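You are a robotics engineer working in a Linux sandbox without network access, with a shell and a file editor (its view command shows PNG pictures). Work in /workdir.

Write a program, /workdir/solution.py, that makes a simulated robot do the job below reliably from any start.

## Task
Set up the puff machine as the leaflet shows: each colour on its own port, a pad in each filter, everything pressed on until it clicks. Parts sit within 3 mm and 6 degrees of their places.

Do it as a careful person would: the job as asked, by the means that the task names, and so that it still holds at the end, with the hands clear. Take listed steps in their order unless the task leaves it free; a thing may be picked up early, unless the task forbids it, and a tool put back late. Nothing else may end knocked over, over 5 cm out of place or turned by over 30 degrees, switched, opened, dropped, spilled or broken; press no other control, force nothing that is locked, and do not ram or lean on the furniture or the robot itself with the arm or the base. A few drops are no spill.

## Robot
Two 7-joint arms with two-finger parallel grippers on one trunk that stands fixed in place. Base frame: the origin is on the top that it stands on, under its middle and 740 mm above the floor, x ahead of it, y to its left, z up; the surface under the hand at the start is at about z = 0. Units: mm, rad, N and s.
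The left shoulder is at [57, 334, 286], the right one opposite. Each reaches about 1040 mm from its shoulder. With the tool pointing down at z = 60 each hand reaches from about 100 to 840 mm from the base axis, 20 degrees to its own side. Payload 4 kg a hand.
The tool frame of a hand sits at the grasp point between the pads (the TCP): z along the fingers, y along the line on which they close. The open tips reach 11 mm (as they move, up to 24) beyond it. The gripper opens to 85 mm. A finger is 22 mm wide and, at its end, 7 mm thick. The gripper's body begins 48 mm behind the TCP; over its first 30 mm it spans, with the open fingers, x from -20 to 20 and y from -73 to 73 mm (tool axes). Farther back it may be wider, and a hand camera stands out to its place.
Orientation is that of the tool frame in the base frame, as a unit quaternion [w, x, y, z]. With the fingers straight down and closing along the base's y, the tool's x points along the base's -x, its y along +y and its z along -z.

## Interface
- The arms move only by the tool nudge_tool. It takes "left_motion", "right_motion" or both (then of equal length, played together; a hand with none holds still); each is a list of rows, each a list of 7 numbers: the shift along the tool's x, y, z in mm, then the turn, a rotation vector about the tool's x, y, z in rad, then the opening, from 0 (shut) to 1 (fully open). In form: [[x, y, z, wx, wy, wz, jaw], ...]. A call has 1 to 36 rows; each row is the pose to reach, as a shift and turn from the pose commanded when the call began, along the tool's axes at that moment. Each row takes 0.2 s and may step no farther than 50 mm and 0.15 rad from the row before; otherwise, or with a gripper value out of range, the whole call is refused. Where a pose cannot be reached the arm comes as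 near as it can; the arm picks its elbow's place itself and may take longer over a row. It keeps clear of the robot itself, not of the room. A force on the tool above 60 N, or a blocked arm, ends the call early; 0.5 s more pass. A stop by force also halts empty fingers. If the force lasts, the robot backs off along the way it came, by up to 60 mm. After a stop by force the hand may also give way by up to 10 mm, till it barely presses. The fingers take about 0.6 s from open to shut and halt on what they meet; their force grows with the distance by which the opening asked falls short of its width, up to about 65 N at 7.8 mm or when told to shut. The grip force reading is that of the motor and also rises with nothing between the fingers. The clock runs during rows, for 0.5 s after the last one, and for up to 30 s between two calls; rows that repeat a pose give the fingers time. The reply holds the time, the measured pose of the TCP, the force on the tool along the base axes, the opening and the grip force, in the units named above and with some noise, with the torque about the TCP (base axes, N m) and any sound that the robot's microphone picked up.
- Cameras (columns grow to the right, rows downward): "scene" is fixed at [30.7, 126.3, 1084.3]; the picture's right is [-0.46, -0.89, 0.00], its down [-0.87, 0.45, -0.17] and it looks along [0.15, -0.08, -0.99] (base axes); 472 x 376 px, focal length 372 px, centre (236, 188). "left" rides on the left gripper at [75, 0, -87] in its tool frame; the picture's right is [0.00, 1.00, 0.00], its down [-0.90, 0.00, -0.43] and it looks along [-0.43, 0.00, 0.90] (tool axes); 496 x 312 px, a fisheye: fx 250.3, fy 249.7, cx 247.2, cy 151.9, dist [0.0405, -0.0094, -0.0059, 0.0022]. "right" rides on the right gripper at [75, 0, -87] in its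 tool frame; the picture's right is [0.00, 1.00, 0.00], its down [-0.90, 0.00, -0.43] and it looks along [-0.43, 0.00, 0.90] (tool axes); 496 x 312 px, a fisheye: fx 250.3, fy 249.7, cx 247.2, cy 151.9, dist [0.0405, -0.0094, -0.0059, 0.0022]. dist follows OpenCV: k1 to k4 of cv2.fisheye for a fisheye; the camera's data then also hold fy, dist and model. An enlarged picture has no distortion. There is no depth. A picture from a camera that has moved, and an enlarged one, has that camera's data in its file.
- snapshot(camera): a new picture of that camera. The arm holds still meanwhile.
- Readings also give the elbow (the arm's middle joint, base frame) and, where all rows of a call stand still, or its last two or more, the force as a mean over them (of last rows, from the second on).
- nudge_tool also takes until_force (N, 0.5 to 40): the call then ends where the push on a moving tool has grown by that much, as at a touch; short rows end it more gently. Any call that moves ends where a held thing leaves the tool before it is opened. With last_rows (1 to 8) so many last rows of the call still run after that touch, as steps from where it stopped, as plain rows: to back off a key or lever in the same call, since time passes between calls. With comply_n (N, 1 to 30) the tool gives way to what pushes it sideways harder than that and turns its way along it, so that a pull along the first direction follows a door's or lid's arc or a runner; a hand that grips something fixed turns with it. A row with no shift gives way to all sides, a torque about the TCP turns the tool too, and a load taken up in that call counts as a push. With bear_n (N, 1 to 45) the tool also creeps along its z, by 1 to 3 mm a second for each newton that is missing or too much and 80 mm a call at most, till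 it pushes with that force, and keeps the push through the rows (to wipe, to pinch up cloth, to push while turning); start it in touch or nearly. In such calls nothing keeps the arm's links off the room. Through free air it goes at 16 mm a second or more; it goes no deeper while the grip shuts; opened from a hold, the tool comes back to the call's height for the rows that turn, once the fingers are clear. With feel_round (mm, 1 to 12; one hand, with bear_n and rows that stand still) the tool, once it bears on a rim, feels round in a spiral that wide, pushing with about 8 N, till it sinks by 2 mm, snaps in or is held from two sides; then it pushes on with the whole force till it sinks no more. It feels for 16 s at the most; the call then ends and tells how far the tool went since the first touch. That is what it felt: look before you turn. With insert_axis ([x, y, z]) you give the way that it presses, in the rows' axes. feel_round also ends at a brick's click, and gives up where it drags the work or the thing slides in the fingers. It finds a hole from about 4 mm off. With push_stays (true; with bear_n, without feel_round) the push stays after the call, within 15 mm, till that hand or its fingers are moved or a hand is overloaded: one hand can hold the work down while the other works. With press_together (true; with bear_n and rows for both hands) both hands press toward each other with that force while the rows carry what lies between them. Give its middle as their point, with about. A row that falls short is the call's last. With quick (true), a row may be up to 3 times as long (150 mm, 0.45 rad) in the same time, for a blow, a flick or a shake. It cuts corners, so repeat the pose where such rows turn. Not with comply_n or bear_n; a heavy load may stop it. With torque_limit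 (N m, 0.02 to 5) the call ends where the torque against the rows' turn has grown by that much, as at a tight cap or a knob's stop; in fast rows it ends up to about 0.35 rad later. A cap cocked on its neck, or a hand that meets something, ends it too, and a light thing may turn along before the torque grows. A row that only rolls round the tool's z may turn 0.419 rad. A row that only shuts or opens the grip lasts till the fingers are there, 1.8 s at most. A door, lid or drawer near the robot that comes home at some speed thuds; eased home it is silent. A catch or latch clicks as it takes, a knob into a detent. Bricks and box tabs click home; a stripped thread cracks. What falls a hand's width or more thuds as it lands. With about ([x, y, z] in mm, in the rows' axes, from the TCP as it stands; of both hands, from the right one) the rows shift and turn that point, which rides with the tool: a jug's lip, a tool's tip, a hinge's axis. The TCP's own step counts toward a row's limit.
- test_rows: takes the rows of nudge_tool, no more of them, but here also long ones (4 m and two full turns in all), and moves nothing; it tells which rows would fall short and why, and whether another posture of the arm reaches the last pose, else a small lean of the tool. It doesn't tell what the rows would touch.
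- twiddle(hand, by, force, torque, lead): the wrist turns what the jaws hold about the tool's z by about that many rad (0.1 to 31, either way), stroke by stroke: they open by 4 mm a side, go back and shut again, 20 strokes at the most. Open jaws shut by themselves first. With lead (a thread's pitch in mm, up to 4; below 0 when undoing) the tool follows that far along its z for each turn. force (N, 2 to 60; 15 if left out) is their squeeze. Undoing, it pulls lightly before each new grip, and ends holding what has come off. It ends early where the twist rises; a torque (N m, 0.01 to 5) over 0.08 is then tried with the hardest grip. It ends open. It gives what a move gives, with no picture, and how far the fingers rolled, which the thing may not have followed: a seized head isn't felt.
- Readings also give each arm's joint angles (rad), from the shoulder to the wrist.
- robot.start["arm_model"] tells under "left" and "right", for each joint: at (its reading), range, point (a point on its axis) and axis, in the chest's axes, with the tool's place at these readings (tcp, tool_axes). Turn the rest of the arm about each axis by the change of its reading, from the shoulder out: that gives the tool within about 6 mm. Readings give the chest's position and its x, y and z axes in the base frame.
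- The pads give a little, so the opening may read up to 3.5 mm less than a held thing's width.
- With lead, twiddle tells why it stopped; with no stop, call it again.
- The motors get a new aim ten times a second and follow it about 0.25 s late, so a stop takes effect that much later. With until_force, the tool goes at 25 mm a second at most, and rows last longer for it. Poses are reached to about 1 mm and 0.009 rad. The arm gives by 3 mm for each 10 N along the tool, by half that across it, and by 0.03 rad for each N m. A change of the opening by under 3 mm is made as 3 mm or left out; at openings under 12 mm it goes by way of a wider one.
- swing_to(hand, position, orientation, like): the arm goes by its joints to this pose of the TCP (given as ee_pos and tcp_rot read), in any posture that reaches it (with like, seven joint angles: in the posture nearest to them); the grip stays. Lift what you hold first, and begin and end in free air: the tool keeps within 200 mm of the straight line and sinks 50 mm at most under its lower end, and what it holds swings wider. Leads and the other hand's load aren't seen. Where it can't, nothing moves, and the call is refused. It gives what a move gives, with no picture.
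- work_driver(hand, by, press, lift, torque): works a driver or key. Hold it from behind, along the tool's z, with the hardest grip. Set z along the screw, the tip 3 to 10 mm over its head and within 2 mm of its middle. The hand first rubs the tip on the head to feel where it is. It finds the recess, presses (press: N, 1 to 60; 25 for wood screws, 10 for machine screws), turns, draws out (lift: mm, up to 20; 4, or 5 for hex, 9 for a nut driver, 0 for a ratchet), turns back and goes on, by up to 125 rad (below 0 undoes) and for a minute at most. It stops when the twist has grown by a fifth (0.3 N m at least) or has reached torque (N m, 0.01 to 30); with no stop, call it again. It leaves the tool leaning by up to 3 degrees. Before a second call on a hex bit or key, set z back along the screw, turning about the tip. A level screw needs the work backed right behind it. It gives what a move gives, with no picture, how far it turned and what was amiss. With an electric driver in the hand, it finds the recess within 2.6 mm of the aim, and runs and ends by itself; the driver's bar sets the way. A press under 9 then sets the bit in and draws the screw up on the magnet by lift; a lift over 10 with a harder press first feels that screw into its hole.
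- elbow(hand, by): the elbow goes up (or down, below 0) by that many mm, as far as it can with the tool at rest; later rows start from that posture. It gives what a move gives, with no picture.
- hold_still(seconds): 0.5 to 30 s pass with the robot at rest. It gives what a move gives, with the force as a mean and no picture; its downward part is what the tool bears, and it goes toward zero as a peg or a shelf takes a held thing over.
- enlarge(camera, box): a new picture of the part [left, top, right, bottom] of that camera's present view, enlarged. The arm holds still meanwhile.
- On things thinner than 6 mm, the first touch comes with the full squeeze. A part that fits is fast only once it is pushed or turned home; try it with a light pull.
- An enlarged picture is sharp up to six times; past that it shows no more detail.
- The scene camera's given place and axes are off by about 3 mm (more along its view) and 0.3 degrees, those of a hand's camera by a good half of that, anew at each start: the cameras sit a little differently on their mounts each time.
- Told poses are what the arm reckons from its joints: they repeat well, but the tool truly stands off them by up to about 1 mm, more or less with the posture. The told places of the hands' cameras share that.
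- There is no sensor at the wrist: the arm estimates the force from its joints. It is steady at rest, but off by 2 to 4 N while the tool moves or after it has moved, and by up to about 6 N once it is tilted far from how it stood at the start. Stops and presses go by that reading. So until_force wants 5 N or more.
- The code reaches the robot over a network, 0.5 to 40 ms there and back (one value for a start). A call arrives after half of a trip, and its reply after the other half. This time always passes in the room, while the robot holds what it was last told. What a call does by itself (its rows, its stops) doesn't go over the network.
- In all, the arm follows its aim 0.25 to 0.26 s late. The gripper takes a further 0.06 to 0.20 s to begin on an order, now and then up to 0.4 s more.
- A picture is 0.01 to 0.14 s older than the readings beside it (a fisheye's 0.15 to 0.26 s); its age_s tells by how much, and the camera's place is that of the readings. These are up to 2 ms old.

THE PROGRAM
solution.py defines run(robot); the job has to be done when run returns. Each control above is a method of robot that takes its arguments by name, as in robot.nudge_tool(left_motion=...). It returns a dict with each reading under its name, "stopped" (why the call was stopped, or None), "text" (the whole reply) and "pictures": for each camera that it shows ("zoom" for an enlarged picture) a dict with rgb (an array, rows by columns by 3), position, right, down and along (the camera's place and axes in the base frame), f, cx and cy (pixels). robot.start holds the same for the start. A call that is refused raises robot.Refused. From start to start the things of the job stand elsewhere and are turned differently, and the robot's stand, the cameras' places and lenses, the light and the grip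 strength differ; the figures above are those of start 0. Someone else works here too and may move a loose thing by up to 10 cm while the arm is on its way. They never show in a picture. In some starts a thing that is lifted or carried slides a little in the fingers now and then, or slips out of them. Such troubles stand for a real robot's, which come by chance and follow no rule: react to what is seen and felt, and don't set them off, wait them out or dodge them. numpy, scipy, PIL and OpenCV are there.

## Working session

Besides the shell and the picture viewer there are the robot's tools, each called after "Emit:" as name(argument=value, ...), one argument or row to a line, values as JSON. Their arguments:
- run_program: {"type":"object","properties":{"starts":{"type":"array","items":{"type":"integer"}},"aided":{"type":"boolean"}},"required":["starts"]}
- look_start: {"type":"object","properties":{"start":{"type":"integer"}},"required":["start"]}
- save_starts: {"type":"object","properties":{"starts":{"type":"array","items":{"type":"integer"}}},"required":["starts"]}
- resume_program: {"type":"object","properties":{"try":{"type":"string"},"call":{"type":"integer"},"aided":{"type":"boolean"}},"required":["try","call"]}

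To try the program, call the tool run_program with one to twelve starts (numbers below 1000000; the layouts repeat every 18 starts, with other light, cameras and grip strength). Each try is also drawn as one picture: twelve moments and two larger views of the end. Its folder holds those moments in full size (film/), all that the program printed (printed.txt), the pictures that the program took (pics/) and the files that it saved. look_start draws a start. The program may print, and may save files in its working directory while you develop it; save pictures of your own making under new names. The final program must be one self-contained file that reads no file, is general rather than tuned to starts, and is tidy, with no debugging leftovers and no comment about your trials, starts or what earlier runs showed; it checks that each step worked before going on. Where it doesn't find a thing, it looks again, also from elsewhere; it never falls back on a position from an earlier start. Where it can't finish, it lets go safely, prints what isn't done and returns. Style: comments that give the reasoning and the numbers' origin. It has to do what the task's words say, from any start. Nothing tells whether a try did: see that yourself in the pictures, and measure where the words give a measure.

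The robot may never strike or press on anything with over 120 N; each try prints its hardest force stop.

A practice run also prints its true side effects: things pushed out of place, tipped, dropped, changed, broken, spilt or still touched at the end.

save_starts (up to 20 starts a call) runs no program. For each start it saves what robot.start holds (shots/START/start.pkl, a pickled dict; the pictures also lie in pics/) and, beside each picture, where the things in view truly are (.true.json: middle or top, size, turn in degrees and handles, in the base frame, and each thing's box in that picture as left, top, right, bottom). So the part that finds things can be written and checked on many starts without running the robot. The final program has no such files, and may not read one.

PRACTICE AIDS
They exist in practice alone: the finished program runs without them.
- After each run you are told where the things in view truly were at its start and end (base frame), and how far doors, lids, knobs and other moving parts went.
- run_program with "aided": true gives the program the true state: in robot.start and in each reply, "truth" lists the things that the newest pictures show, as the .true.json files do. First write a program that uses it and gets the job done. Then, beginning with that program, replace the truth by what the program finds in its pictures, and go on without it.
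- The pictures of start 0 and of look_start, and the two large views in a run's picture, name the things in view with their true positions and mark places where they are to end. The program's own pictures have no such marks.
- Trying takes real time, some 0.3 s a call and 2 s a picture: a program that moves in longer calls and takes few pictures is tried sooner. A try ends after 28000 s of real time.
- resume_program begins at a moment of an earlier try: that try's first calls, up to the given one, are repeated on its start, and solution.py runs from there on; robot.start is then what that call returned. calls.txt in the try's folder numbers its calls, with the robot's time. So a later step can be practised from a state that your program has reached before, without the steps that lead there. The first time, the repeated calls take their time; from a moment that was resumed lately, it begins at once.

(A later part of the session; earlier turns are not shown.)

```bash
cd /workdir; cat src/k_job.py
```

```text
# ---------------------------------------------------------------- taking and leaving parts

TOUCH = 8.0         # N: a touch, clear of the 2 to 4 N by which the force reading is off in motion
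FIRMEST = 48.0      # N: over the 45 N that a push fit may take, under the arm's own stop at 60 N


class Handler(Planner):
    """Picks parts up and puts them down."""

    def measure(self, thing, view):
        """Brings the records round a loose part up to date. Returns its own."""
        blockers = Space(view.robot_solids + self.solids([thing]))
        seen = thing if thing.kind in IN_BLOCK and thing.tilt < 0.1 else fit(
            thing, view, blockers, (4, 3, 2, 1.3, 0.9, 0.7), loose=(8, 8, 3))
        seen = self.rested(seen, view, [thing])
        self.loose.remove(thing)
        if seen.quality > 0.5:
            self.note(seen)
        for colour in KINDS:
            if colour != "white" or thing.kind in self.missing(colour):
                self.take_in(view, thing.middle, colour, 70)
        for seen in self.loose:
            if str(seen) == str(thing) and apart(seen.middle, thing.middle) < 35:
                return seen
        self.last_seen[str(thing)] = thing.middle
        raise Trouble(f"the {thing} is no longer where it was")

    def take(self, thing, stance, port=None):
        """Looks at the part from above its grip, then takes and lifts it. Returns the hand."""
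        hand = stance.hand
        for _ in range(4):
            hand.set_opening(stance.opening)
            self.travel(hand, *stance.raised(HOVER))
            thing = self.measure(thing, self.close_up(hand, thing.middle, 60))
            before, stance = stance, self.plan(thing, port, hands=[hand])
            if stance is None:
                raise Trouble(f"seen from close by, the {thing} has no room for the {hand.side} hand")
            if (np.linalg.norm(stance.position - before.position) < 15
                    and Rotation.from_matrix(before.axes.T @ stance.axes).magnitude() < 0.3):
                break
        else:
            raise Trouble(f"the {thing} looks different each time")
        hold, hand.opening = stance.hold, stance.opening
        hand.go(*stance.raised(HOVER - 5))
        # The second, short move takes out the first one's error.
        if hand.go(*stance.raised(8), until_force=TOUCH + 2) or hand.go(*stance.raised(0), until_force=TOUCH + 2):
            self.failed_grips.append(stance.raised(0))
            raise Trouble(f"the fingers met something on their way to the {thing}")
        hand.set_opening(hold.opening)
        gap = hand.gap
        if not hold.fills(gap):
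            hand.set_opening(stance.opening)
            self.failed_grips.append(stance.raised(0))
            raise Trouble(f"the fingers shut to {gap:.1f} mm on the {thing}")
        # The pads centre and square it; for the rest it stays as it lay.
        part = thing.in_tool(*hand.pose)
        part = part.turned(part.axis * (1, 0, 1) + hold.part.axis * (0, 9, 0))
        part.foot[1] -= part.middle[1]
        hand.load, hand.hold = part, hold
        self.loose.remove(thing)
        stopped = hand.shift(25 * EZ, stride=8) or hand.shift((HOVER - 25) * EZ, stride=25)
        if stopped:
            raise Trouble(f"lifting the {thing} was stopped: {stopped}")
        return hand

    def stance_for_load(self, hand, place, without=()):
        hold = dataclasses.replace(hand.hold, part=hand.load)
        return self.stance(self.obstacles(hand, without), hand, hold, place, inertia=0.25)

    @staticmethod
    def measure_load(hand, view):
        """Where the held part sits in the fingers; it may have slid, or turned about their closing line."""
        position, axes = hand.pose
        held, blockers = hand.load.carried(position, axes), Space(view.robot_solids)
        between_pads = {"loose_axes": axes, "square_to": axes[:, 1]}
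        best = fit(held, view, blockers, (2, 1.3, 0.9, 0.7), loose=(1.5, 1, 1.5), wobble=0.03, **between_pads)
        if best.quality < 0.75:
            pivot = position + (tip_reach(hand.gap) - 8) * axes[:, 2]
            for slide, twist in itertools.product((0, 4, 8, -4), (0, 0.2, -0.2, 0.4, -0.4)):
                rotation = turn(twist * axes[:, 1])
                start = held.put(pivot + rotation @ (held.foot - pivot) - slide * EZ, rotation @ held.axis)
                other = fit(start, view, blockers, (4, 3, 2, 1.3, 0.9, 0.7), loose=(5, 1, 5), **between_pads)
                if other.quality > best.quality + 0.06:
                    best = other
        if best.quality < 0.3:
            raise Trouble(f"the {hand.load} does not show in the fingers")
        hand.load = best.in_tool(position, axes)

    @staticmethod
    def let_go(hand, rest, opening):
        """Opens and withdraws; returns the part where it was left. rest is the unloaded force reading."""
        # The push comes off first (the arm gives 0.35 mm a newton), or the hand would spring on.
        push = (hand.reading("force") - rest)[2]
        if push > 4:
            hand.shift(0.35 * (push - 2) * EZ)
        part = hand.load.carried(*hand.pose)
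        hand.set_opening(opening)
        hand.load = None
        hand.shift(HOVER * EZ, stride=20)
        return part

    def set_down(self, hand, port=None):
        """Puts the held part on a bare spot, if it can so that it may be fitted from there."""
        part, options = hand.load, []
        # Upright if it is a disc, else on its side; if need be at a slant, from which it topples.
        tilts = {0: 0, 35: 1, 90: 3, 148: 9} if part.shape.radius > 15 else {90: 0, 75: 2, 60: 4, 115: 4}
        for spot, (tilt, penalty) in itertools.product(self.free_spots()[:3], tilts.items()):
            for heading in np.arange(8 if tilt else 1) * np.pi / 4:
                axis = np.cos(np.radians(tilt)) * EZ + np.sin(np.radians(tilt)) * level(heading)
                place = part.put((spot - axis * part.shape.length / 2) * (1, 1, 0) - part.shape.lowest(axis) * EZ, axis)
                stance = self.stance_for_load(hand, place)
                if stance:
                    options.append((stance.cost + penalty, stance, place))
        if not options:
            raise Trouble(f"there is nowhere to put the {part} down")
        options.sort(key=lambda option: option[0])
        stance = next((stance for _, stance, place in options[:8] if port and self.plan(place, port)), options[0][1])
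        self.travel(hand, *stance.raised(HOVER))
        hand.follow([stance.raised(25)], stride=25)
        rest = hand.reading("force")
        hand.go(*stance.raised(-0.5), until_force=TOUCH)
        self.note(self.let_go(hand, rest, stance.opening))

    def make_room(self, thing, port):
        """Moves the loose neighbour that is in the way, or else the part itself, to a bare spot."""
        near = [other for other in self.loose if other is not thing and apart(other.middle, thing.middle) < 110]
        near.sort(key=lambda other: apart(other.middle, thing.middle))
        for other in [other for other in near if self.plan(thing, port, [other])] + [thing] + near:
            stance = self.plan(other)
            if stance:
                self.set_down(self.take(other, stance), port if other is thing else None)
                return
        self.measure(thing, self.close_up(self.approach(thing.middle, 230), thing.middle, 60))
        raise Trouble(f"no hand has room to take the {thing}")

    def recover(self):
        """After trouble: the hands go up out of the way and are emptied."""
        for hand in self.hands:
            if hand.load and not hand.hold.fills(hand.gap):
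                self.last_seen[str(hand.load)] = hand.load.carried(*hand.pose).middle
                hand.load = None
            if hand.pose[0][2] < 150:
                hand.shift(60 * EZ, stride=15)
            if hand.load:
                self.set_down(hand)


# ---------------------------------------------------------------- fitting parts

class Job(Handler):
    """Fits the parts one by one."""

    def aim(self, hand, port):
        """Brings the held part over its socket and measures both in one picture, so that the
        camera's and the arm's errors drop out. Returns the stance that seats it."""
        kind, stack = hand.load.kind, self.stacks[port]
        seat, sockets = self.seat(kind, port), [thing for thing in stack if thing.kind != "pad"]
        # A seal hardly shows against its cover, so the cover is placed first.
        sockets = sockets[-2:] if kind == "e-cigarette" else sockets[-1:]
        height = HOVER if seat.shape.radius > 15 else GRIPS[kind].entry + 28
        stance = self.stance_for_load(hand, seat, stack)
        for _ in range(3):
            if stance is None:
                break
            self.travel(hand, *stance.raised(height))
            shown = [hand.load.carried(*hand.pose), *sockets]
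            view = self.close_up(hand, np.vstack([hull for thing in shown for hull in thing.hulls(thing.shape.drums)]), 8)
            self.measure_load(hand, view)
            position, axes = hand.pose
            held, offset = hand.load.carried(position, axes), np.zeros(3)
            for socket in sockets:
                blockers = Space(view.robot_solids + self.solids([socket]) + held.solids())
                seen = fit(socket.put(socket.foot + offset, EZ), view, blockers, loose=(1, 1, 0.6), wobble=0.01)
                if seen.quality > 0.35:
                    offset = (seen.at(seen.shape.length) - socket.foot) * (1, 1, 0)
            seat.foot[:2] = stack[0].foot[:2] + offset[:2]
            axes = shortest_turn(held.axis, EZ) @ axes
            stance = dataclasses.replace(stance, position=seat.foot - axes @ hand.load.foot, axes=axes)
            angles, cost = hand.joints(stance.position, axes)
            if cost + self.crowding(self.obstacles(hand, stack), hand, angles, hand.gap) == np.inf:
                stance = self.stance_for_load(hand, seat, stack)
            elif held.tilt < 0.07 and apart(held.foot, seat.foot) < 6:
                return stance
        raise Trouble(f"the {hand.load} can't be fitted as it sits in the fingers")

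    @staticmethod
    def press(hand, rest, deepest):
        """Pushes down in small steps till it snaps, yielding sideways."""
        while not hand.snapped and hand.pose[0][2] > deepest:
            force = hand.reading("force") - rest
            # The arm gives 0.15 mm a newton across the tool; half of that per step doesn't overshoot.
            aside = np.clip(0.08 * np.sign(force) * np.maximum(np.abs(force) - 3, 0), -1, 1) * (1, 1, 0)
            if force[2] > FIRMEST or hand.shift(aside - 2 * EZ):
                break

    def insert(self, hand, port):
        """Sets the held part into its socket and, if the grip allows, presses it home."""
        kind = hand.load.kind
        entry = GRIPS[kind].entry
        for attempt in range(3):
            stance = self.aim(hand, port)
            hand.follow([stance.raised(entry + 14)], stride=25)
            hand.go(*stance.raised(entry + 5))
            rest, hand.snapped = hand.reading("force"), False
            hand.go(*stance.raised(-1.5), until_force=TOUCH)
            touch = hand.pose[0][2]
            # The chamfers take up the first 2 mm; a touch higher than that is on the rim.
            inside = touch - stance.position[2] < entry - 2.2
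            if not inside:
                way = (-EZ @ hand.pose[1]).tolist()
                hand.follow([hand.pose], bear_n=TOUCH + 2, feel_round=4, insert_axis=way)
                inside = hand.snapped or touch - hand.pose[0][2] > 1.5
            # A pad only lies in its cup, and a seal would turn in its slanted grip.
            if inside and kind not in ("pad", "seal"):
                self.press(hand, rest, stance.position[2] - 4)
            # A loose e-cigarette wouldn't stand.
            if hand.snapped or (inside and kind != "e-cigarette"):
                self.let_go(hand, rest, stance.opening)
                return
            hand.shift(30 * EZ, stride=10)
        raise Trouble(f"the {hand.load} does not go into its socket")

    def press_on_top(self, kind, port):
        """Presses a part that stands in its socket home with the flat of the shut fingertips."""
        seat, entry = self.seat(kind, port), GRIPS[kind].entry
        top = seat.shape.outline[-1, 1] if kind == "cup" else seat.shape.length
        hold = Hold(seat.put((tip_reach(0) + top) * EZ, -EZ), 0, 0, 0)
        stances = [self.stance(self.obstacles(hand, self.stacks[port]), hand, hold, seat, inertia=0.25) for hand in self.hands]
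        stance = min(filter(None, stances), key=lambda stance: stance.cost, default=None)
        if stance is None:
            raise Trouble(f"no hand gets straight over the {seat}")
        hand = stance.hand
        hand.set_opening(0)
        self.stacks[port].append(seat.put(seat.foot + entry * EZ, EZ))
        try:
            self.travel(hand, *stance.raised(entry + 30))
        finally:
            self.stacks[port].pop()
        hand.go(*stance.raised(entry + 5))
        rest, hand.snapped = hand.reading("force"), False
        hand.go(*stance.raised(-1.5), until_force=TOUCH)
        self.press(hand, rest, stance.position[2] - 4)
        hand.shift((0.35 * FIRMEST + 50) * EZ, stride=15)
        hand.set_opening(FULL_GAP / 2)
        return hand

    def inspect(self, hand, kind, port):
        """Looks whether the part sits at its place; if not, it counts as loose again."""
        seat = self.seat(kind, port)
        view = self.close_up(hand, np.vstack(seat.hulls(seat.shape.drums)), 25)
        blockers = Space(view.robot_solids + self.solids())
        seen = fit(seat, view, blockers, loose=(3, 3, 3), wobble=0.1)
        if hand.snapped and seen.quality > 0.25:
            return seen
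        seen = polish(seen, view, blockers)
        # Tighter than the task's 3 mm and 6 degrees by what the picture may be off.
        if seen.quality > 0.5 and np.linalg.norm(seen.foot - seat.foot) < 2.7 and seen.tilt < 0.08:
            return seen
        if seen.quality > 0.5:
            self.note(seen)
        self.last_seen[str(seat)] = seat.middle
        raise Trouble(f"the {seat} does not sit at its place")

    def attempt(self, kind, port):
        """One go at a step; tells whether the part is fitted then."""
        seat = self.seat(kind, port)
        if not any(str(thing) == str(seat) for thing in self.loose):
            self.search(kind, seat.colour, self.last_seen.get(str(seat)))
        plans = [(thing, self.plan(thing, port)) for thing in self.loose if str(thing) == str(seat)]
        if not plans:
            raise Trouble(f"the {seat} is not to be seen")
        thing, stance = min(plans, key=lambda pair: pair[1].cost if pair[1] else np.inf)
        if stance is None:
            self.make_room(thing, port)
            return False
        hand = self.take(thing, stance, port)
        self.insert(hand, port)
        if kind != "pad" and not hand.snapped:
            hand = self.press_on_top(kind, port)
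        self.inspect(hand, kind, port)
        self.stacks[port].append(seat)
        return True

    def step(self, kind, port):
        troubled = False
        for _ in range(10):
            try:
                if troubled:
                    self.recover()
                troubled = False
                if self.attempt(kind, port):
                    return True
            except Trouble as trouble:
                print(f"{kind} over the {port} port: {trouble}")
                troubled = True
        return False


def run(robot):
    job = Job(robot)
    work(job)


def work(job):
    job.survey()
    failed = set()
    for kind, port in STEPS:
        if port in failed or not job.step(kind, port):
            failed.add(port)
            print(f"NOT DONE: {kind} over the {port} port")
    for hand in job.hands:
        job.rest(hand)
```

```bash
cd /workdir; for n in 5 1; do echo "== $n"; cut -c1-260 runs/015_start$n/trace.txt | tail -75; done
```

```text
== 5
  [137] inspect red cup q0.92 tilt 1/1 d[-0.6, 2.3, 0.5] [-0.5  1.1  0.7] [315.0, 92.0, 59.0]
[110..139] step ('cup', 'red') True t 235.9
  [145] seen green cup q0.87 tilt 0/0 d[0.5, 0.4, -0.5]
  [139] took green cup right slant 0.3 lean 0 gap 49.9 open 66 cost 1.3 foot [-0.5  0.  30.9]
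  [154] load slant 0.3 foot [-0.8  0.7 31.3] gap 49.9 green cup q0.83 tilt 0/1 d[1.2, 0.5, -0.7]
  [151] aim lean 0 socket-port [ 0.6 -0.8]
  [157] press 17.1:-1(-0,0) 4.6:-5(1,0) 4.6:-3(0,-1) 4.6:2(-0,-2) 4.6:5(-1,-3) 4.6:8(-1,-4) 4.1:11(-2,-6) 3.6:14(-2,-7) 3.2:16(-3,-7) -1.0:14(-1,-5)*
  [156] touch at [ 0.2 -0.1  4.6] 
  [168] inspect green cup q0.90 tilt 0/0 d[0.5, 0.7, -0.5] [ 0.3 -0.8 -0.3] [315.0, 178.0, 59.0]
[139..170] step ('cup', 'green') True t 274.0
  [176] seen pad q0.81 tilt 0/0 d[0.3, 1.6, -0.0]
  [170] took pad left slant 0.1 lean 0 gap 40.2 open 56 cost 2.9 foot [ 0.3  0.  30.2]
  [185] load slant -0.0 foot [ 0.1  1.4 30.8] gap 40.2 pad q0.93 tilt 0/1 d[-0.1, 2.4, -0.8]
  [182] aim lean 0 socket-port [-0.3  0.5]
  [187] touch at [ 0.1  0.6 -0.2] 
  [190] inspect pad q0.95 tilt 1/0 d[-0.4, 1.7, 0.2] [-0.4  1.2  0.2] [315.0, 93.0, 75.0]
[170..192] step ('pad', 'red') True t 306.6
  [197] seen pad q0.75 tilt 0/0 d[0.3, 0.3, -0.0]
  [192] took pad right slant 14.7 lean 15 gap 40.2 open 56 cost 3.8 foot [-9.9  0.  29.9]
  [206] load slant 14.5 foot [-10.4   0.8  30. ] gap 40.2 pad q0.92 tilt 0/0 d[1.1, 0.1, -1.1]
  [203] aim lean 15 socket-port [ 0.8 -0.9]
  [208] touch at [ 0.3 -0.1 -0.7] 
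  [211] inspect pad q0.95 tilt 0/0 d[0.5, 0.3, -9.9] [ 0.4 -1.1  0.1] [315.0, 179.0, 160.0]
[192..213] step ('pad', 'green') True t 336.4
  [217] seen red cover q0.90 tilt 0/0 d[0.3, 0.8, -0.5]
  [213] took red cover right slant -15.2 lean 15 gap 51.9 open 68 cost 1.6 foot [ 9.6  0.  24.6]
  [226] load slant -14.9 foot [ 9.   0.8 25.5] gap 51.9 red cover q0.87 tilt 0/0 d[1.8, 0.5, -1.1]
  [223] aim lean 15 socket-port [ 0.9 -1.4]
  [229] press 10.6:0(-1,-1) 0.4:2(-0,-1) 0.3:7(-1,-2) 0.2:10(-1,-3) 0.0:14(-2,-4) -0.9:16(-2,-4)*
  [228] touch at [ 0.2 -0.   0.4] 
  [236] inspect red cover q0.85 tilt 0/0 d[0.4, 0.5, -0.7] [ 0.4 -1.  -0.5] [315.0, 92.0, 83.0]
[213..238] step ('cover', 'red') True t 365.1
  [242] seen green cover q0.89 tilt 0/0 d[0.6, 0.8, -0.5]
  [238] took green cover right slant 0.2 lean 0 gap 51.5 open 68 cost 0.9 foot [-0.1  0.  24.3]
  [251] load slant 0.1 foot [-1.2  0.8 24.9] gap 51.5 green cover q0.89 tilt 0/0 d[1.7, 0.5, -0.5]
  [248] aim lean 0 socket-port [ 0.8 -0.8]
  [254] press 10.3:-2(-0,-1) 1.7:-2(-0,-1) 0.5:-1(0,-1) 0.1:2(0,-2) -0.0:6(-1,-3) -0.1:9(-0,-5) -0.2:10(-0,-4) -1.1:14(-0,-7)*
  [253] touch at [0.2 0.3 1.7] 
  [263] inspect green cover q0.87 tilt 0/0 d[0.7, 0.6, -0.9] [ 0.6 -0.8 -0.7] [315.0, 178.0, 83.0]
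[238..265] step ('cover', 'green') True t 393.7
  [269] seen red seal q0.84 tilt 90/90 d[0.0, 0.5, 0.4]
  [265] took red seal right slant 75.1 lean 15 gap 16.4 open 35 cost 6.4 foot [-22.5   0.   25. ]
  [278] load slant 72.6 foot [-23.9   0.5  26.4] gap 16.4 red seal q0.72 tilt 3/0 d[0.9, -0.1, -0.7]
  [275] aim lean 73 socket-port [0. 0.]
  [280] touch at [-0.1  0.4  5. ] 
  [287] press 13.5:-0(-1,-0) 6.2:-0(1,-1) 6.1:3(0,-0) 6.1:6(-1,-2) 6.1:10(-1,-2) 5.8:13(-1,-3) 5.7:16(0,-3) 5.5:17(-0,-4) 5.4:21(-2,-4) 5.2:24(-1,-4) 5.2:27(-2,-4) 5.0:30(-2,-4) 4.9:34(-2,-5) 4.8:37(-3,-5) 4.7:41(-3,-5) 4.6:42(-4,-6) 4.5:46(-4,-6) 4.2:49(-4,-6
[265..808] step ('seal', 'red') False t 1337.0
  [813] seen green seal q0.91 tilt 90/90 d[-0.9, 2.4, 0.4]
  [808] took green seal left slant -59.9 lean 30 gap 16.4 open 35 cost 5.6 foot [19.5  0.  32.3]
  [822] load slant -53.1 foot [16.6 -0.7 35.4] gap 16.4 green seal q0.72 tilt 7/0 d[-2.8, -1.5, 0.3]
  [825] load slant -53.1 foot [16.6 -1.3 35.5] gap 16.4 green seal q0.75 tilt 0/7 d[-3.4, -0.5, -0.8]
  [819] aim lean 53 socket-port [-0.8  0.9]
  [827] touch at [-0.5  0.1  8.2] 
  [828] feel at [-0.3  2.1  3.4] None
  [836] press 13.5:2(-1,-1) 5.6:1(-0,-0) 5.1:6(-0,-0) 5.0:8(-0,-0) 4.9:14(-1,0) 4.3:17(-2,0) 3.4:20(-2,0) 1.5:20(-2,-0) -0.6:22(-3,-0)*
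  [845] inspect green seal q0.62 tilt 3/1 d[0.3, 2.3, 0.7] [0.8 2.  0.9] [315.0, 179.0, 101.0]
[808..847] step ('seal', 'green') True t 1404.4
  [851] seen green e-cigarette q0.69 tilt 1/0 d[-0.7, 2.1, 0.0]
  [847] took green e-cigarette left slant -14.8 lean 15 gap 9.8 open 24 cost 1.5 foot [16.8  0.  94.9]
  [860] load slant -27.2 foot [31.  -2.  92.3] gap 9.8 green e-cigarette q0.80 tilt 13/1 d[1.9, 2.1, -2.2]
  [863] load slant -19.3 foot [18.3 -2.  94.7] gap 9.8 green e-cigarette q0.74 tilt 8/12 d[-3.0, 2.5, 0.4]
  [866] load slant -19.3 foot [18.2 -1.9 94.3] gap 9.8 green e-cigarette q0.75 tilt 0/5 d[-3.4, 2.3, 0.6]
  [857] aim lean 19 socket-port [-0.5  1.5]
  [869] press 18.6:3(1,1) 4.7:-2(0,0) 4.8:4(2,-0) 4.8:6(2,-1) 4.6:12(2,0) 3.3:12(1,-0) 0.8:11(1,-1)*
  [868] touch at [0.3 0.1 4.7] 
  [877] inspect green e-cigarette q0.54 tilt 1/3 d[-1.5, 1.9, 0.1] [-0.4  0.4  0.8] [317.0, 179.0, 152.0]
[847..879] step ('e-cigarette', 'green') True t 1441.2
  [884] seen flow tube q0.79 tilt 1/0 d[0.4, 1.0, 0.0]
  [879] took flow tube right slant -15.3 lean 15 gap 21.4 open 38 cost 1.9 foot [19.4  0.  98.6]
  [893] load slant -14.4 foot [18.   0.5 98.8] gap 21.4 flow tube q0.66 tilt 1/1 d[0.5, 0.2, -0.6]
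  [890] aim lean 14 socket-port [ 0.6 -1.3]
  [896] press 17.1:-0(1,0) 5.4:-7(0,-0) 5.4:-4(-0,-2) 5.4:1(-0,-2) 5.4:5(-0,-2) 5.3:9(-1,-3) 5.1:12(-1,-4) 4.7:16(-2,-4) 4.3:19(-1,-5) 3.5:22(-1,-5) 0.1:20(-1,-5)*
  [895] touch at [-0.4  0.   5.4] 
  [908] inspect flow tube q0.87 tilt 1/1 d[0.6, 0.1, 0.1] [ 1.6 -1.3 -0.1] [316.0, 17.0, 90.0]
[879..910] step ('flow tube', 'white') True t 1481.3
== 1
   red e-cigarette q0.63 tilt 0/0 d[-0.7, -0.0, -0.0]
   flow tube q0.68 tilt 1/0 d[1.2, -0.2, 0.0]
   red cover q0.81 tilt 0/0 d[-0.4, -0.7, -0.5]
   red cup q0.80 tilt 0/0 d[-0.2, 0.5, -0.5]
   pad q0.75 tilt 0/0 d[0.2, -0.0, -0.0]
   red seal q0.86 tilt 90/90 d[-3.2, -1.1, -6.6]
   pad q0.66 tilt 0/0 d[0.0, -0.4, -0.0]
   green cover q0.81 tilt 0/0 d[0.2, 0.3, -0.5]
   green cup q0.73 tilt 34/34 d[0.3, -0.8, 0.1]
   green seal q0.79 tilt 90/90 d[0.7, 0.1, -0.6]
  [110] seen red cup q0.85 tilt 0/0 d[0.8, -0.3, -0.5]
  [105] took red cup left slant 0.2 lean 0 gap 50.0 open 66 cost 1.3 foot [-0.2  0.  30.5]
  [119] load slant 0.3 foot [-1.2 -1.3 30.5] gap 50.0 red cup q0.83 tilt 0/1 d[0.6, -1.2, -0.3]
  [116] aim lean 0 socket-port [ 0.3 -0.2]
  [122] press 17.1:-0(0,2) 5.5:-8(0,-1) 5.5:-3(0,3) 5.5:2(0,4) 5.5:6(-1,5) 5.3:10(-1,6) 4.9:12(-1,7) 4.1:15(-2,8) 3.6:18(-2,8) 0.1:15(-2,6)*
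  [121] touch at [0.2 0.6 5.5] 
  [133] inspect red cup q0.89 tilt 1/1 d[0.9, -1.0, 0.4] [ 0.4 -0.6  0.6] [265.0, -58.0, 59.0]
[105..135] step ('cup', 'red') True t 236.9
  [140] seen green cup q0.78 tilt 34/34 d[0.2, -1.1, 0.1]
  [135] took green cup right slant -29.7 lean 11 gap 49.2 open 66 cost 3.1 foot [13.1  0.  30.1]
  [149] load slant -29.6 foot [12.7 -0.2 31.6] gap 49.2 green cup q0.74 tilt 0/1 d[-0.3, -1.0, -0.0]
  [146] aim lean 30 socket-port [-0.8  0.1]
  [152] press 17.1:1(-0,-1) 6.0:-8(0,2) 6.1:-4(2,0) 6.1:3(2,-1) 6.1:6(2,-1) 5.6:10(1,-2) 5.4:13(1,-3) 5.1:16(0,-3) 4.5:20(-0,-4) 4.0:24(-0,-5) 3.6:27(-1,-5) 3.4:31(-2,-6) -0.8:26(-2,-6)*
  [151] touch at [ 0.2 -0.5  6. ] 
  [166] inspect green cup q0.82 tilt 0/0 d[-0.1, -1.0, -0.4] [-0.6 -0.4 -0.2] [265.0, 28.0, 59.0]
[135..168] step ('cup', 'green') True t 279.3
  [174] seen pad q0.84 tilt 0/0 d[1.0, -0.9, 0.0]
  [168] took pad left slant 0.0 lean 0 gap 39.5 open 56 cost 2.6 foot [-0.6  0.  29.7]
  [183] load slant 0.1 foot [-0.1 -1.6 29.4] gap 39.5 pad q0.91 tilt 0/0 d[1.4, -1.4, 0.4]
  [180] aim lean 0 socket-port [ 0.3 -0.5]
  [185] touch at [ 0.1 -0.1  0.2] 
  [188] inspect pad q0.95 tilt 0/0 d[-0.2, -0.9, -9.4] [ 0.2 -0.3  0.6] [266.0, -58.0, 85.0]
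[168..190] step ('pad', 'red') True t 311.8
  [196] seen pad q0.79 tilt 0/0 d[-0.2, -0.6, -0.0]
  [190] took pad right slant -0.1 lean 0 gap 40.1 open 56 cost 3.0 foot [ 0.3  0.  29.7]
  [205] load slant -0.2 foot [ 0.3  0.4 30.2] gap 40.1 pad q0.87 tilt 0/1 d[0.3, -0.5, -0.6]
  [202] aim lean 0 socket-port [-0.4  0.5]
  [207] touch at [ 0.3  0.4 -0.6] 
  [210] inspect pad q0.94 tilt 0/1 d[-0.1, 0.1, -85.4] [-0.6  0.8 -0.4] [265.0, 28.0, 160.0]
[190..212] step ('pad', 'green') True t 344.2
  [218] seen red cover q0.89 tilt 0/0 d[0.8, -1.6, -0.5]
  [212] took red cover left slant 14.9 lean 15 gap 52.1 open 68 cost 1.8 foot [-9.1  0.  24.3]
  [227] load slant 15.1 foot [-8.8 -1.3 24.3] gap 52.1 red cover q0.84 tilt 0/0 d[1.5, -1.4, -0.3]
  [224] aim lean 15 socket-port [ 0.7 -0.5]
  [230] press 9.8:-2(-1,1) 1.1:4(-2,2) 1.0:6(-2,3) 0.0:10(-3,4)*
  [229] touch at [-0.2 -0.6  1.1] 
  [235] inspect red cover q0.92 tilt 0/0 d[1.3, -0.8, -0.1] [ 0.8 -0.2  0.1] [265.0, -58.0, 83.0]
[212..237] step ('cover', 'red') True t 378.3
  [242] seen green cover q0.89 tilt 0/0 d[1.0, -0.2, -0.5]
[237..279] step ('cover', 'green') False t 441.3
  [296] seen red seal q0.86 tilt 87/90 d[-0.8, 0.1, -0.4]
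  [291] took red seal right slant 60.1 lean 27 gap 16.3 open 35 cost 5.0 foot [-19.    0.   32.4]
  [305] load slant 60.1 foot [-19.3  -0.7  32.3] gap 16.3 red seal q0.67 tilt 0/3 d[0.5, -0.8, 0.5]
  [302] aim lean 60 socket-port [-0.3 -0.5]
  [307] touch at [-0.1  0.1  5.6] 
  [315] press 14.2:2(-0,-1) 4.6:2(0,0) 4.6:6(0,-0) 4.6:10(-1,-1) 4.5:15(-2,-2) 4.2:19(-2,-3) 2.6:19(-2,-3) 1.4:21(-2,-3) -0.3:22(-2,-4)*
  [324] inspect red seal q0.48 tilt 2/1 d[0.0, -0.9, -0.6] [-0.1  0.6 -0.4] [265.0, -57.0, 101.0]
[279..326] step ('seal', 'red') True t 512.9
  [330] seen red e-cigarette q0.73 tilt 1/0 d[-0.6, -0.4, 0.0]
  [326] took red e-cigarette right slant -14.8 lean 15 gap 9.7 open 24 cost 1.8 foot [16.4  0.  95.7]
  [339] load slant -15.1 foot [17.2  0.6 95.6] gap 9.7 red e-cigarette q0.76 tilt 1/1 d[0.7, -0.3, -0.1]
  [336] aim lean 15 socket-port [-0.6  1. ]
  [343] press 11.8:1(0,0) 0.0:1(0,0)*
  [341] touch at [-0.1  0.1 11.8] 
  [342] feel at [0.1 0.5 0. ] stopped in row 1 (right hand): it sank and bears again, or is held from two sides; the commanded pose is now the measured one
  [345] inspect red e-cigarette q0.75 tilt 1/1 d[1.0, -0.1, 3.0] [-0.6  0.7  2.7] [265.0, -57.0, 151.0]
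[326..347] step ('e-cigarette', 'red') True t 543.9
  [352] seen flow tube q0.76 tilt 1/0 d[1.0, -0.4, 0.0]
  [347] took flow tube right slant -14.7 lean 14 gap 22.0 open 38 cost 1.9 foot [18.3  0.  98.7]
  [361] load slant -13.8 foot [16.5 -0.2 99.2] gap 22.0 flow tube q0.83 tilt 1/1 d[0.2, 0.2, -0.6]
  [358] aim lean 14 socket-port [-0.7  0.3]
  [364] press 16.9:-0(1,0) 3.8:-2(0,1) 3.8:1(0,1) 3.8:6(-0,1) 3.8:11(0,0) 2.4:13(-1,-2) 0.6:14(-2,-0)*
  [363] touch at [0.4 0.1 3.8] 
  [372] inspect flow tube q0.83 tilt 1/0 d[0.6, -0.4, -0.8] [ 0.4  0.1 -0.1] [265.0, -134.0, 91.0]
[347..374] step ('flow tube', 'white') True t 576.5
```

View /workdir/runs/015_start5/film.png

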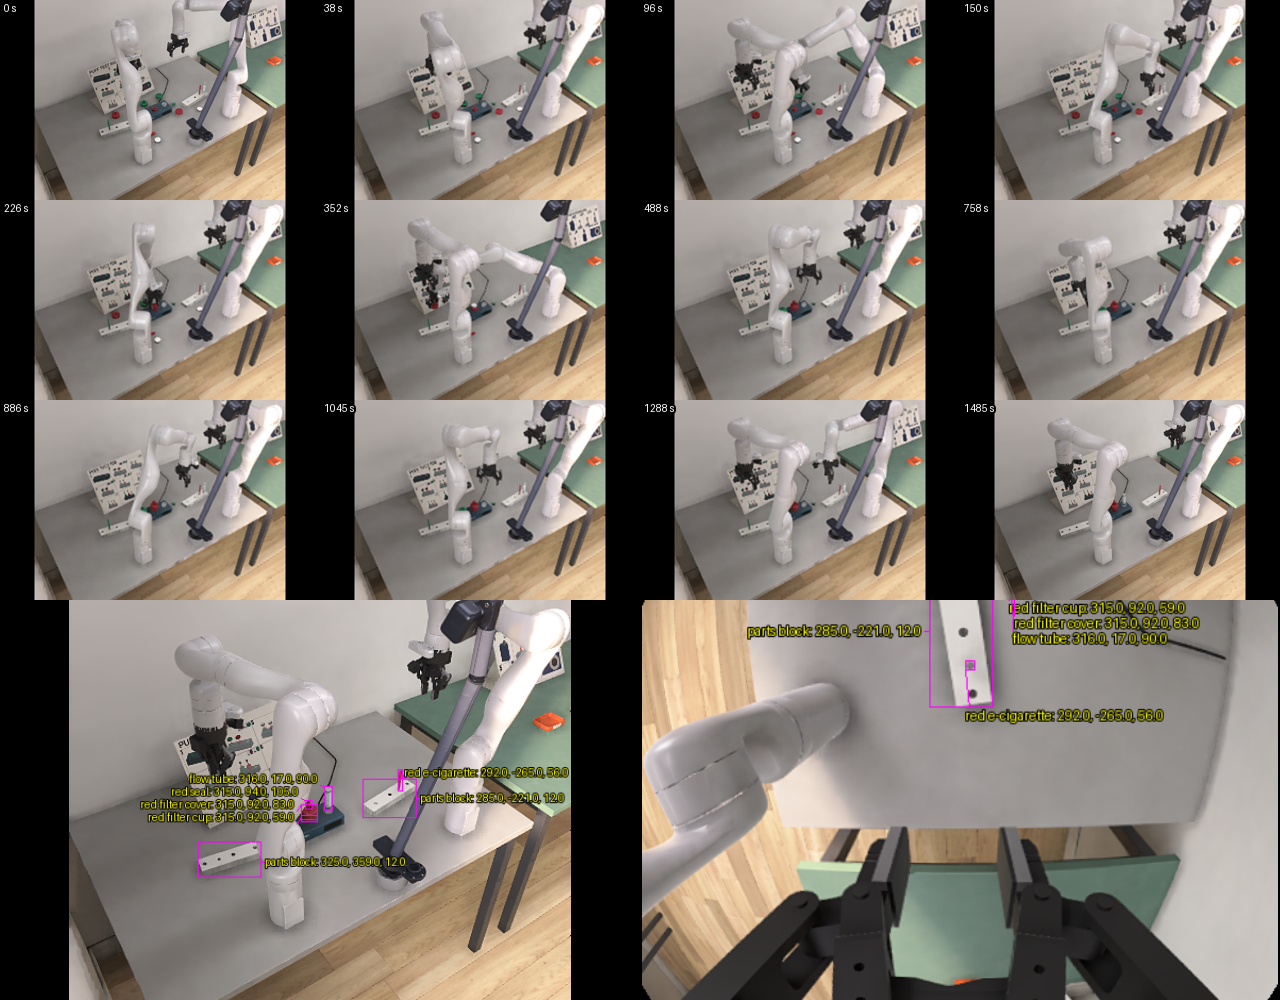

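```bash
cd /workdir; cat dev/calls.py dev/pics.py; python dev/calls.py 015_start5 276 312 | cut -c1-220; grep -n "^  \[287\]" runs/015_start5/trace.txt | cut -c1-600; head -c 1500 runs/015_start5/printed.txt
```

```text
import sys,pickle,numpy as np
log=pickle.load(open(f'/workdir/runs/{sys.argv[1]}/log.pkl','rb'))
for k in range(int(sys.argv[2]),min(int(sys.argv[3])+1,len(log))):
    r=log[k]; a=r.get('args',{}); side=a.get('hand') or a.get('camera') or ('left' if 'left_motion' in a else 'right' if 'right_motion' in a else side if 'side' in dir() else 'left')
    m=a.get(side+'_motion'); s=f"{k} {r.get('control')} {side} "+(f"n{len(m)} jaw{m[-1][6]*85:.1f} " if m else '')+' '.join(f'{x}={y}' for x,y in a.items() if x not in('left_motion','right_motion','hand','camera','like','position','orientation','box','seconds'))
    if 'clock' in r: s+=f" t{r['clock']} p{r[side+'_ee_pos']} F{r[side+'_force']} gap{r[side+'_finger_gap']} g{r[side+'_grip_force']}"
    if r.get('stopped'): s+=' STOP '+r['stopped']
    s+=' '.join(' | '+l for l in r.get('text','').splitlines() if l.startswith('heard') or len(sys.argv)>4 and not l.startswith(('left_','right_','clock','chest')))
    print(s)
# pics.py run cols scale call... : montage of the pictures taken at (or just after) these calls
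import sys; args=sys.argv[1:]
exec(open('/workdir/dev/lib.py').read()); exec(open('/workdir/dev/replay.py').read())
ims=[]; cols,sc=int(args[0]),float(args[1])
for a in args[2:]:
    if '_' in a: fake=Fake(a); continue
    k=min(j for j in fake.files if j>=int(a)); im=cv2.imread(fake.files[k]); im=cv2.resize(im,None,fx=sc,fy=sc,interpolation=cv2.INTER_AREA if sc<1 else cv2.INTER_CUBIC)
    cv2.putText(im,f'{fake.dir.split("/")[-1]} {k}',(3,12),0,0.45,(0,255,255),1); ims.append(im)
cv2.imwrite('/tmp/a.png',tile(ims,cols))
276 hold_still left  t418.0 p[264.3, 392.9, 400.2] F[-0.3, -0.7, 1.5] gap56.9 g0.2
277 enlarge right 
278 nudge_tool right n1 jaw14.0  t420.0 p[328.7, 80.8, 142.0] F[2.3, 1.3, -0.6] gap17.6 g17.5
279 nudge_tool right n1 jaw14.0  t420.7 p[327.8, 82.0, 133.3] F[2.4, 1.4, -0.6] gap18.3 g23.0
280 nudge_tool right n1 jaw14.0 until_force=8.0 t422.1 p[328.3, 82.0, 124.0] F[1.1, 0.6, -2.3] gap18.3 g24.0 STOP stopped in row 1 (right hand): the force on the tool changed by as much as was asked; the commanded pose n
281 nudge_tool right n1 jaw35.0  t423.0 p[328.2, 82.1, 125.1] F[1.8, 0.5, -1.7] gap34.7 g0.0
282 nudge_tool right n5 jaw35.0  t424.5 p[327.7, 82.0, 210.1] F[2.9, 1.2, -2.1] gap34.7 g0.1
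283 nudge_tool right n1 jaw0.0  t425.6 p[327.7, 82.1, 210.2] F[2.9, 1.1, -2.1] gap0.0 g45.8
284 nudge_tool right n18 jaw0.0  t429.8 p[315.3, 94.2, 176.4] F[0.1, -0.4, -0.2] gap0.0 g46.2
285 nudge_tool right n1 jaw0.0  t430.5 p[315.4, 92.4, 151.0] F[-0.8, -0.1, -0.3] gap0.0 g46.0
286 nudge_tool right n1 jaw0.0 until_force=8.0 t431.9 p[315.8, 93.4, 143.7] F[1.2, -0.7, -0.1] gap0.0 g45.2 STOP stopped in row 1 (right hand): the force on the tool changed by as much as was asked; the commanded pose no
287 nudge_tool right n1 jaw0.0  t432.6 p[315.1, 93.8, 143.6] F[0.3, -0.1, 2.7] gap0.0 g46.0
288 nudge_tool right n1 jaw0.0  t433.3 p[315.4, 94.2, 143.6] F[-1.0, -1.8, 6.1] gap0.0 g45.4
289 nudge_tool right n1 jaw0.0  t434.0 p[315.4, 94.2, 143.6] F[-1.0, -2.0, 9.7] gap0.0 g45.5
290 nudge_tool right n1 jaw0.0  t434.7 p[315.5, 95.0, 143.3] F[-1.1, -2.6, 12.9] gap0.0 g45.3
291 nudge_tool right n1 jaw0.0  t435.4 p[315.5, 95.5, 143.2] F[0.1, -2.7, 15.5] gap0.0 g45.3
292 nudge_tool right n1 jaw0.0  t436.1 p[315.5, 95.7, 143.0] F[-0.2, -3.5, 17.1] gap0.0 g45.7
293 nudge_tool right n1 jaw0.0  t436.8 p[315.7, 96.0, 142.9] F[-1.5, -3.7, 20.6] gap0.0 g45.9
294 nudge_tool right n1 jaw0.0  t437.5 p[315.7, 96.2, 142.7] F[-1.3, -3.7, 23.9] gap0.0 g46.0
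295 nudge_tool right n1 jaw0.0  t438.2 p[315.9, 96.6, 142.7] F[-1.8, -4.4, 27.2] gap0.0 g45.7
296 nudge_tool right n1 jaw0.0  t438.9 p[315.7, 96.7, 142.5] F[-1.7, -4.2, 30.5] gap0.0 g45.9
297 nudge_tool right n1 jaw0.0  t439.6 p[315.7, 97.0, 142.4] F[-2.1, -4.8, 33.8] gap0.0 g45.8
298 nudge_tool right n1 jaw0.0  t440.4 p[315.6, 97.3, 142.3] F[-3.4, -5.2, 37.4] gap0.0 g45.7
299 nudge_tool right n1 jaw0.0  t441.1 p[315.6, 97.4, 142.2] F[-3.4, -5.1, 40.7] gap0.0 g46.1
300 nudge_tool right n1 jaw0.0  t441.8 p[315.6, 97.5, 142.1] F[-3.7, -5.5, 42.5] gap0.0 g45.3
301 nudge_tool right n1 jaw0.0  t442.5 p[315.7, 97.8, 142.0] F[-4.2, -6.3, 45.8] gap0.0 g45.8
302 nudge_tool right n1 jaw0.0  t443.2 p[315.8, 98.1, 141.7] F[-4.2, -6.2, 49.3] gap0.0 g46.2
303 nudge_tool right n5 jaw0.0  t444.7 p[314.9, 93.0, 178.1] F[-0.3, 0.5, -0.1] gap0.0 g45.1
304 nudge_tool right n1 jaw42.5  t445.8 p[315.0, 93.0, 178.2] F[-0.3, 0.5, -0.1] gap42.5 g0.1
305 hold_still right  t446.8 p[315.0, 93.0, 178.1] F[-0.1, 0.4, -0.1] gap42.5 g0.1
306 enlarge right 
307 nudge_tool left n1 jaw35.0  t448.7 p[264.3, 392.9, 400.2] F[-0.4, -0.8, 1.5] gap34.7 g0.0
308 nudge_tool right n14 jaw42.5  t452.2 p[274.8, -330.5, 399.3] F[0.9, -0.3, -2.0] gap42.5 g0.1
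309 swing_to right  t454.9 p[274.8, -329.8, 399.7] F[-1.3, -0.9, -0.9] gap42.5 g0.1
310 nudge_tool left n10 jaw35.0  t457.6 p[317.0, 99.9, 212.1] F[-1.3, -0.3, 0.2] gap34.7 g0.0
311 hold_still left  t458.6 p[317.4, 100.4, 212.5] F[-1.5, -0.1, 0.3] gap34.7 g0.1
312 enlarge left 
64:  [287] press 13.5:-0(-1,-0) 6.2:-0(1,-1) 6.1:3(0,-0) 6.1:6(-1,-2) 6.1:10(-1,-2) 5.8:13(-1,-3) 5.7:16(0,-3) 5.5:17(-0,-4) 5.4:21(-2,-4) 5.2:24(-1,-4) 5.2:27(-2,-4) 5.0:30(-2,-4) 4.9:34(-2,-5) 4.8:37(-3,-5) 4.7:41(-3,-5) 4.6:42(-4,-6) 4.5:46(-4,-6) 4.2:49(-4,-6)
seal over the red port: the red seal does not sit at its place
seal over the red port: the red seal is no longer where it was
[313..383] search ('seal', 'red')
seal over the red port: the red seal is not to be seen
[383..440] search ('seal', 'red')
seal over the red port: the red seal is not to be seen
[440..497] search ('seal', 'red')
seal over the red port: the red seal is not to be seen
[497..567] search ('seal', 'red')
seal over the red port: the red seal is not to be seen
[567..624] search ('seal', 'red')
seal over the red port: the red seal is not to be seen
[624..694] search ('seal', 'red')
seal over the red port: the red seal is not to be seen
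[694..751] search ('seal', 'red')
seal over the red port: the red seal is not to be seen
[751..808] search ('seal', 'red')
seal over the red port: the red seal is not to be seen
NOT DONE: seal over the red port
NOT DONE: e-cigarette over the red port
cpu 149 snaps 7
```

```bash
cd /workdir; python dev/pics.py 3 1 015_start5 277 306 312 015_start5 824 845 015_start1 324
```

```text
(no output)
```

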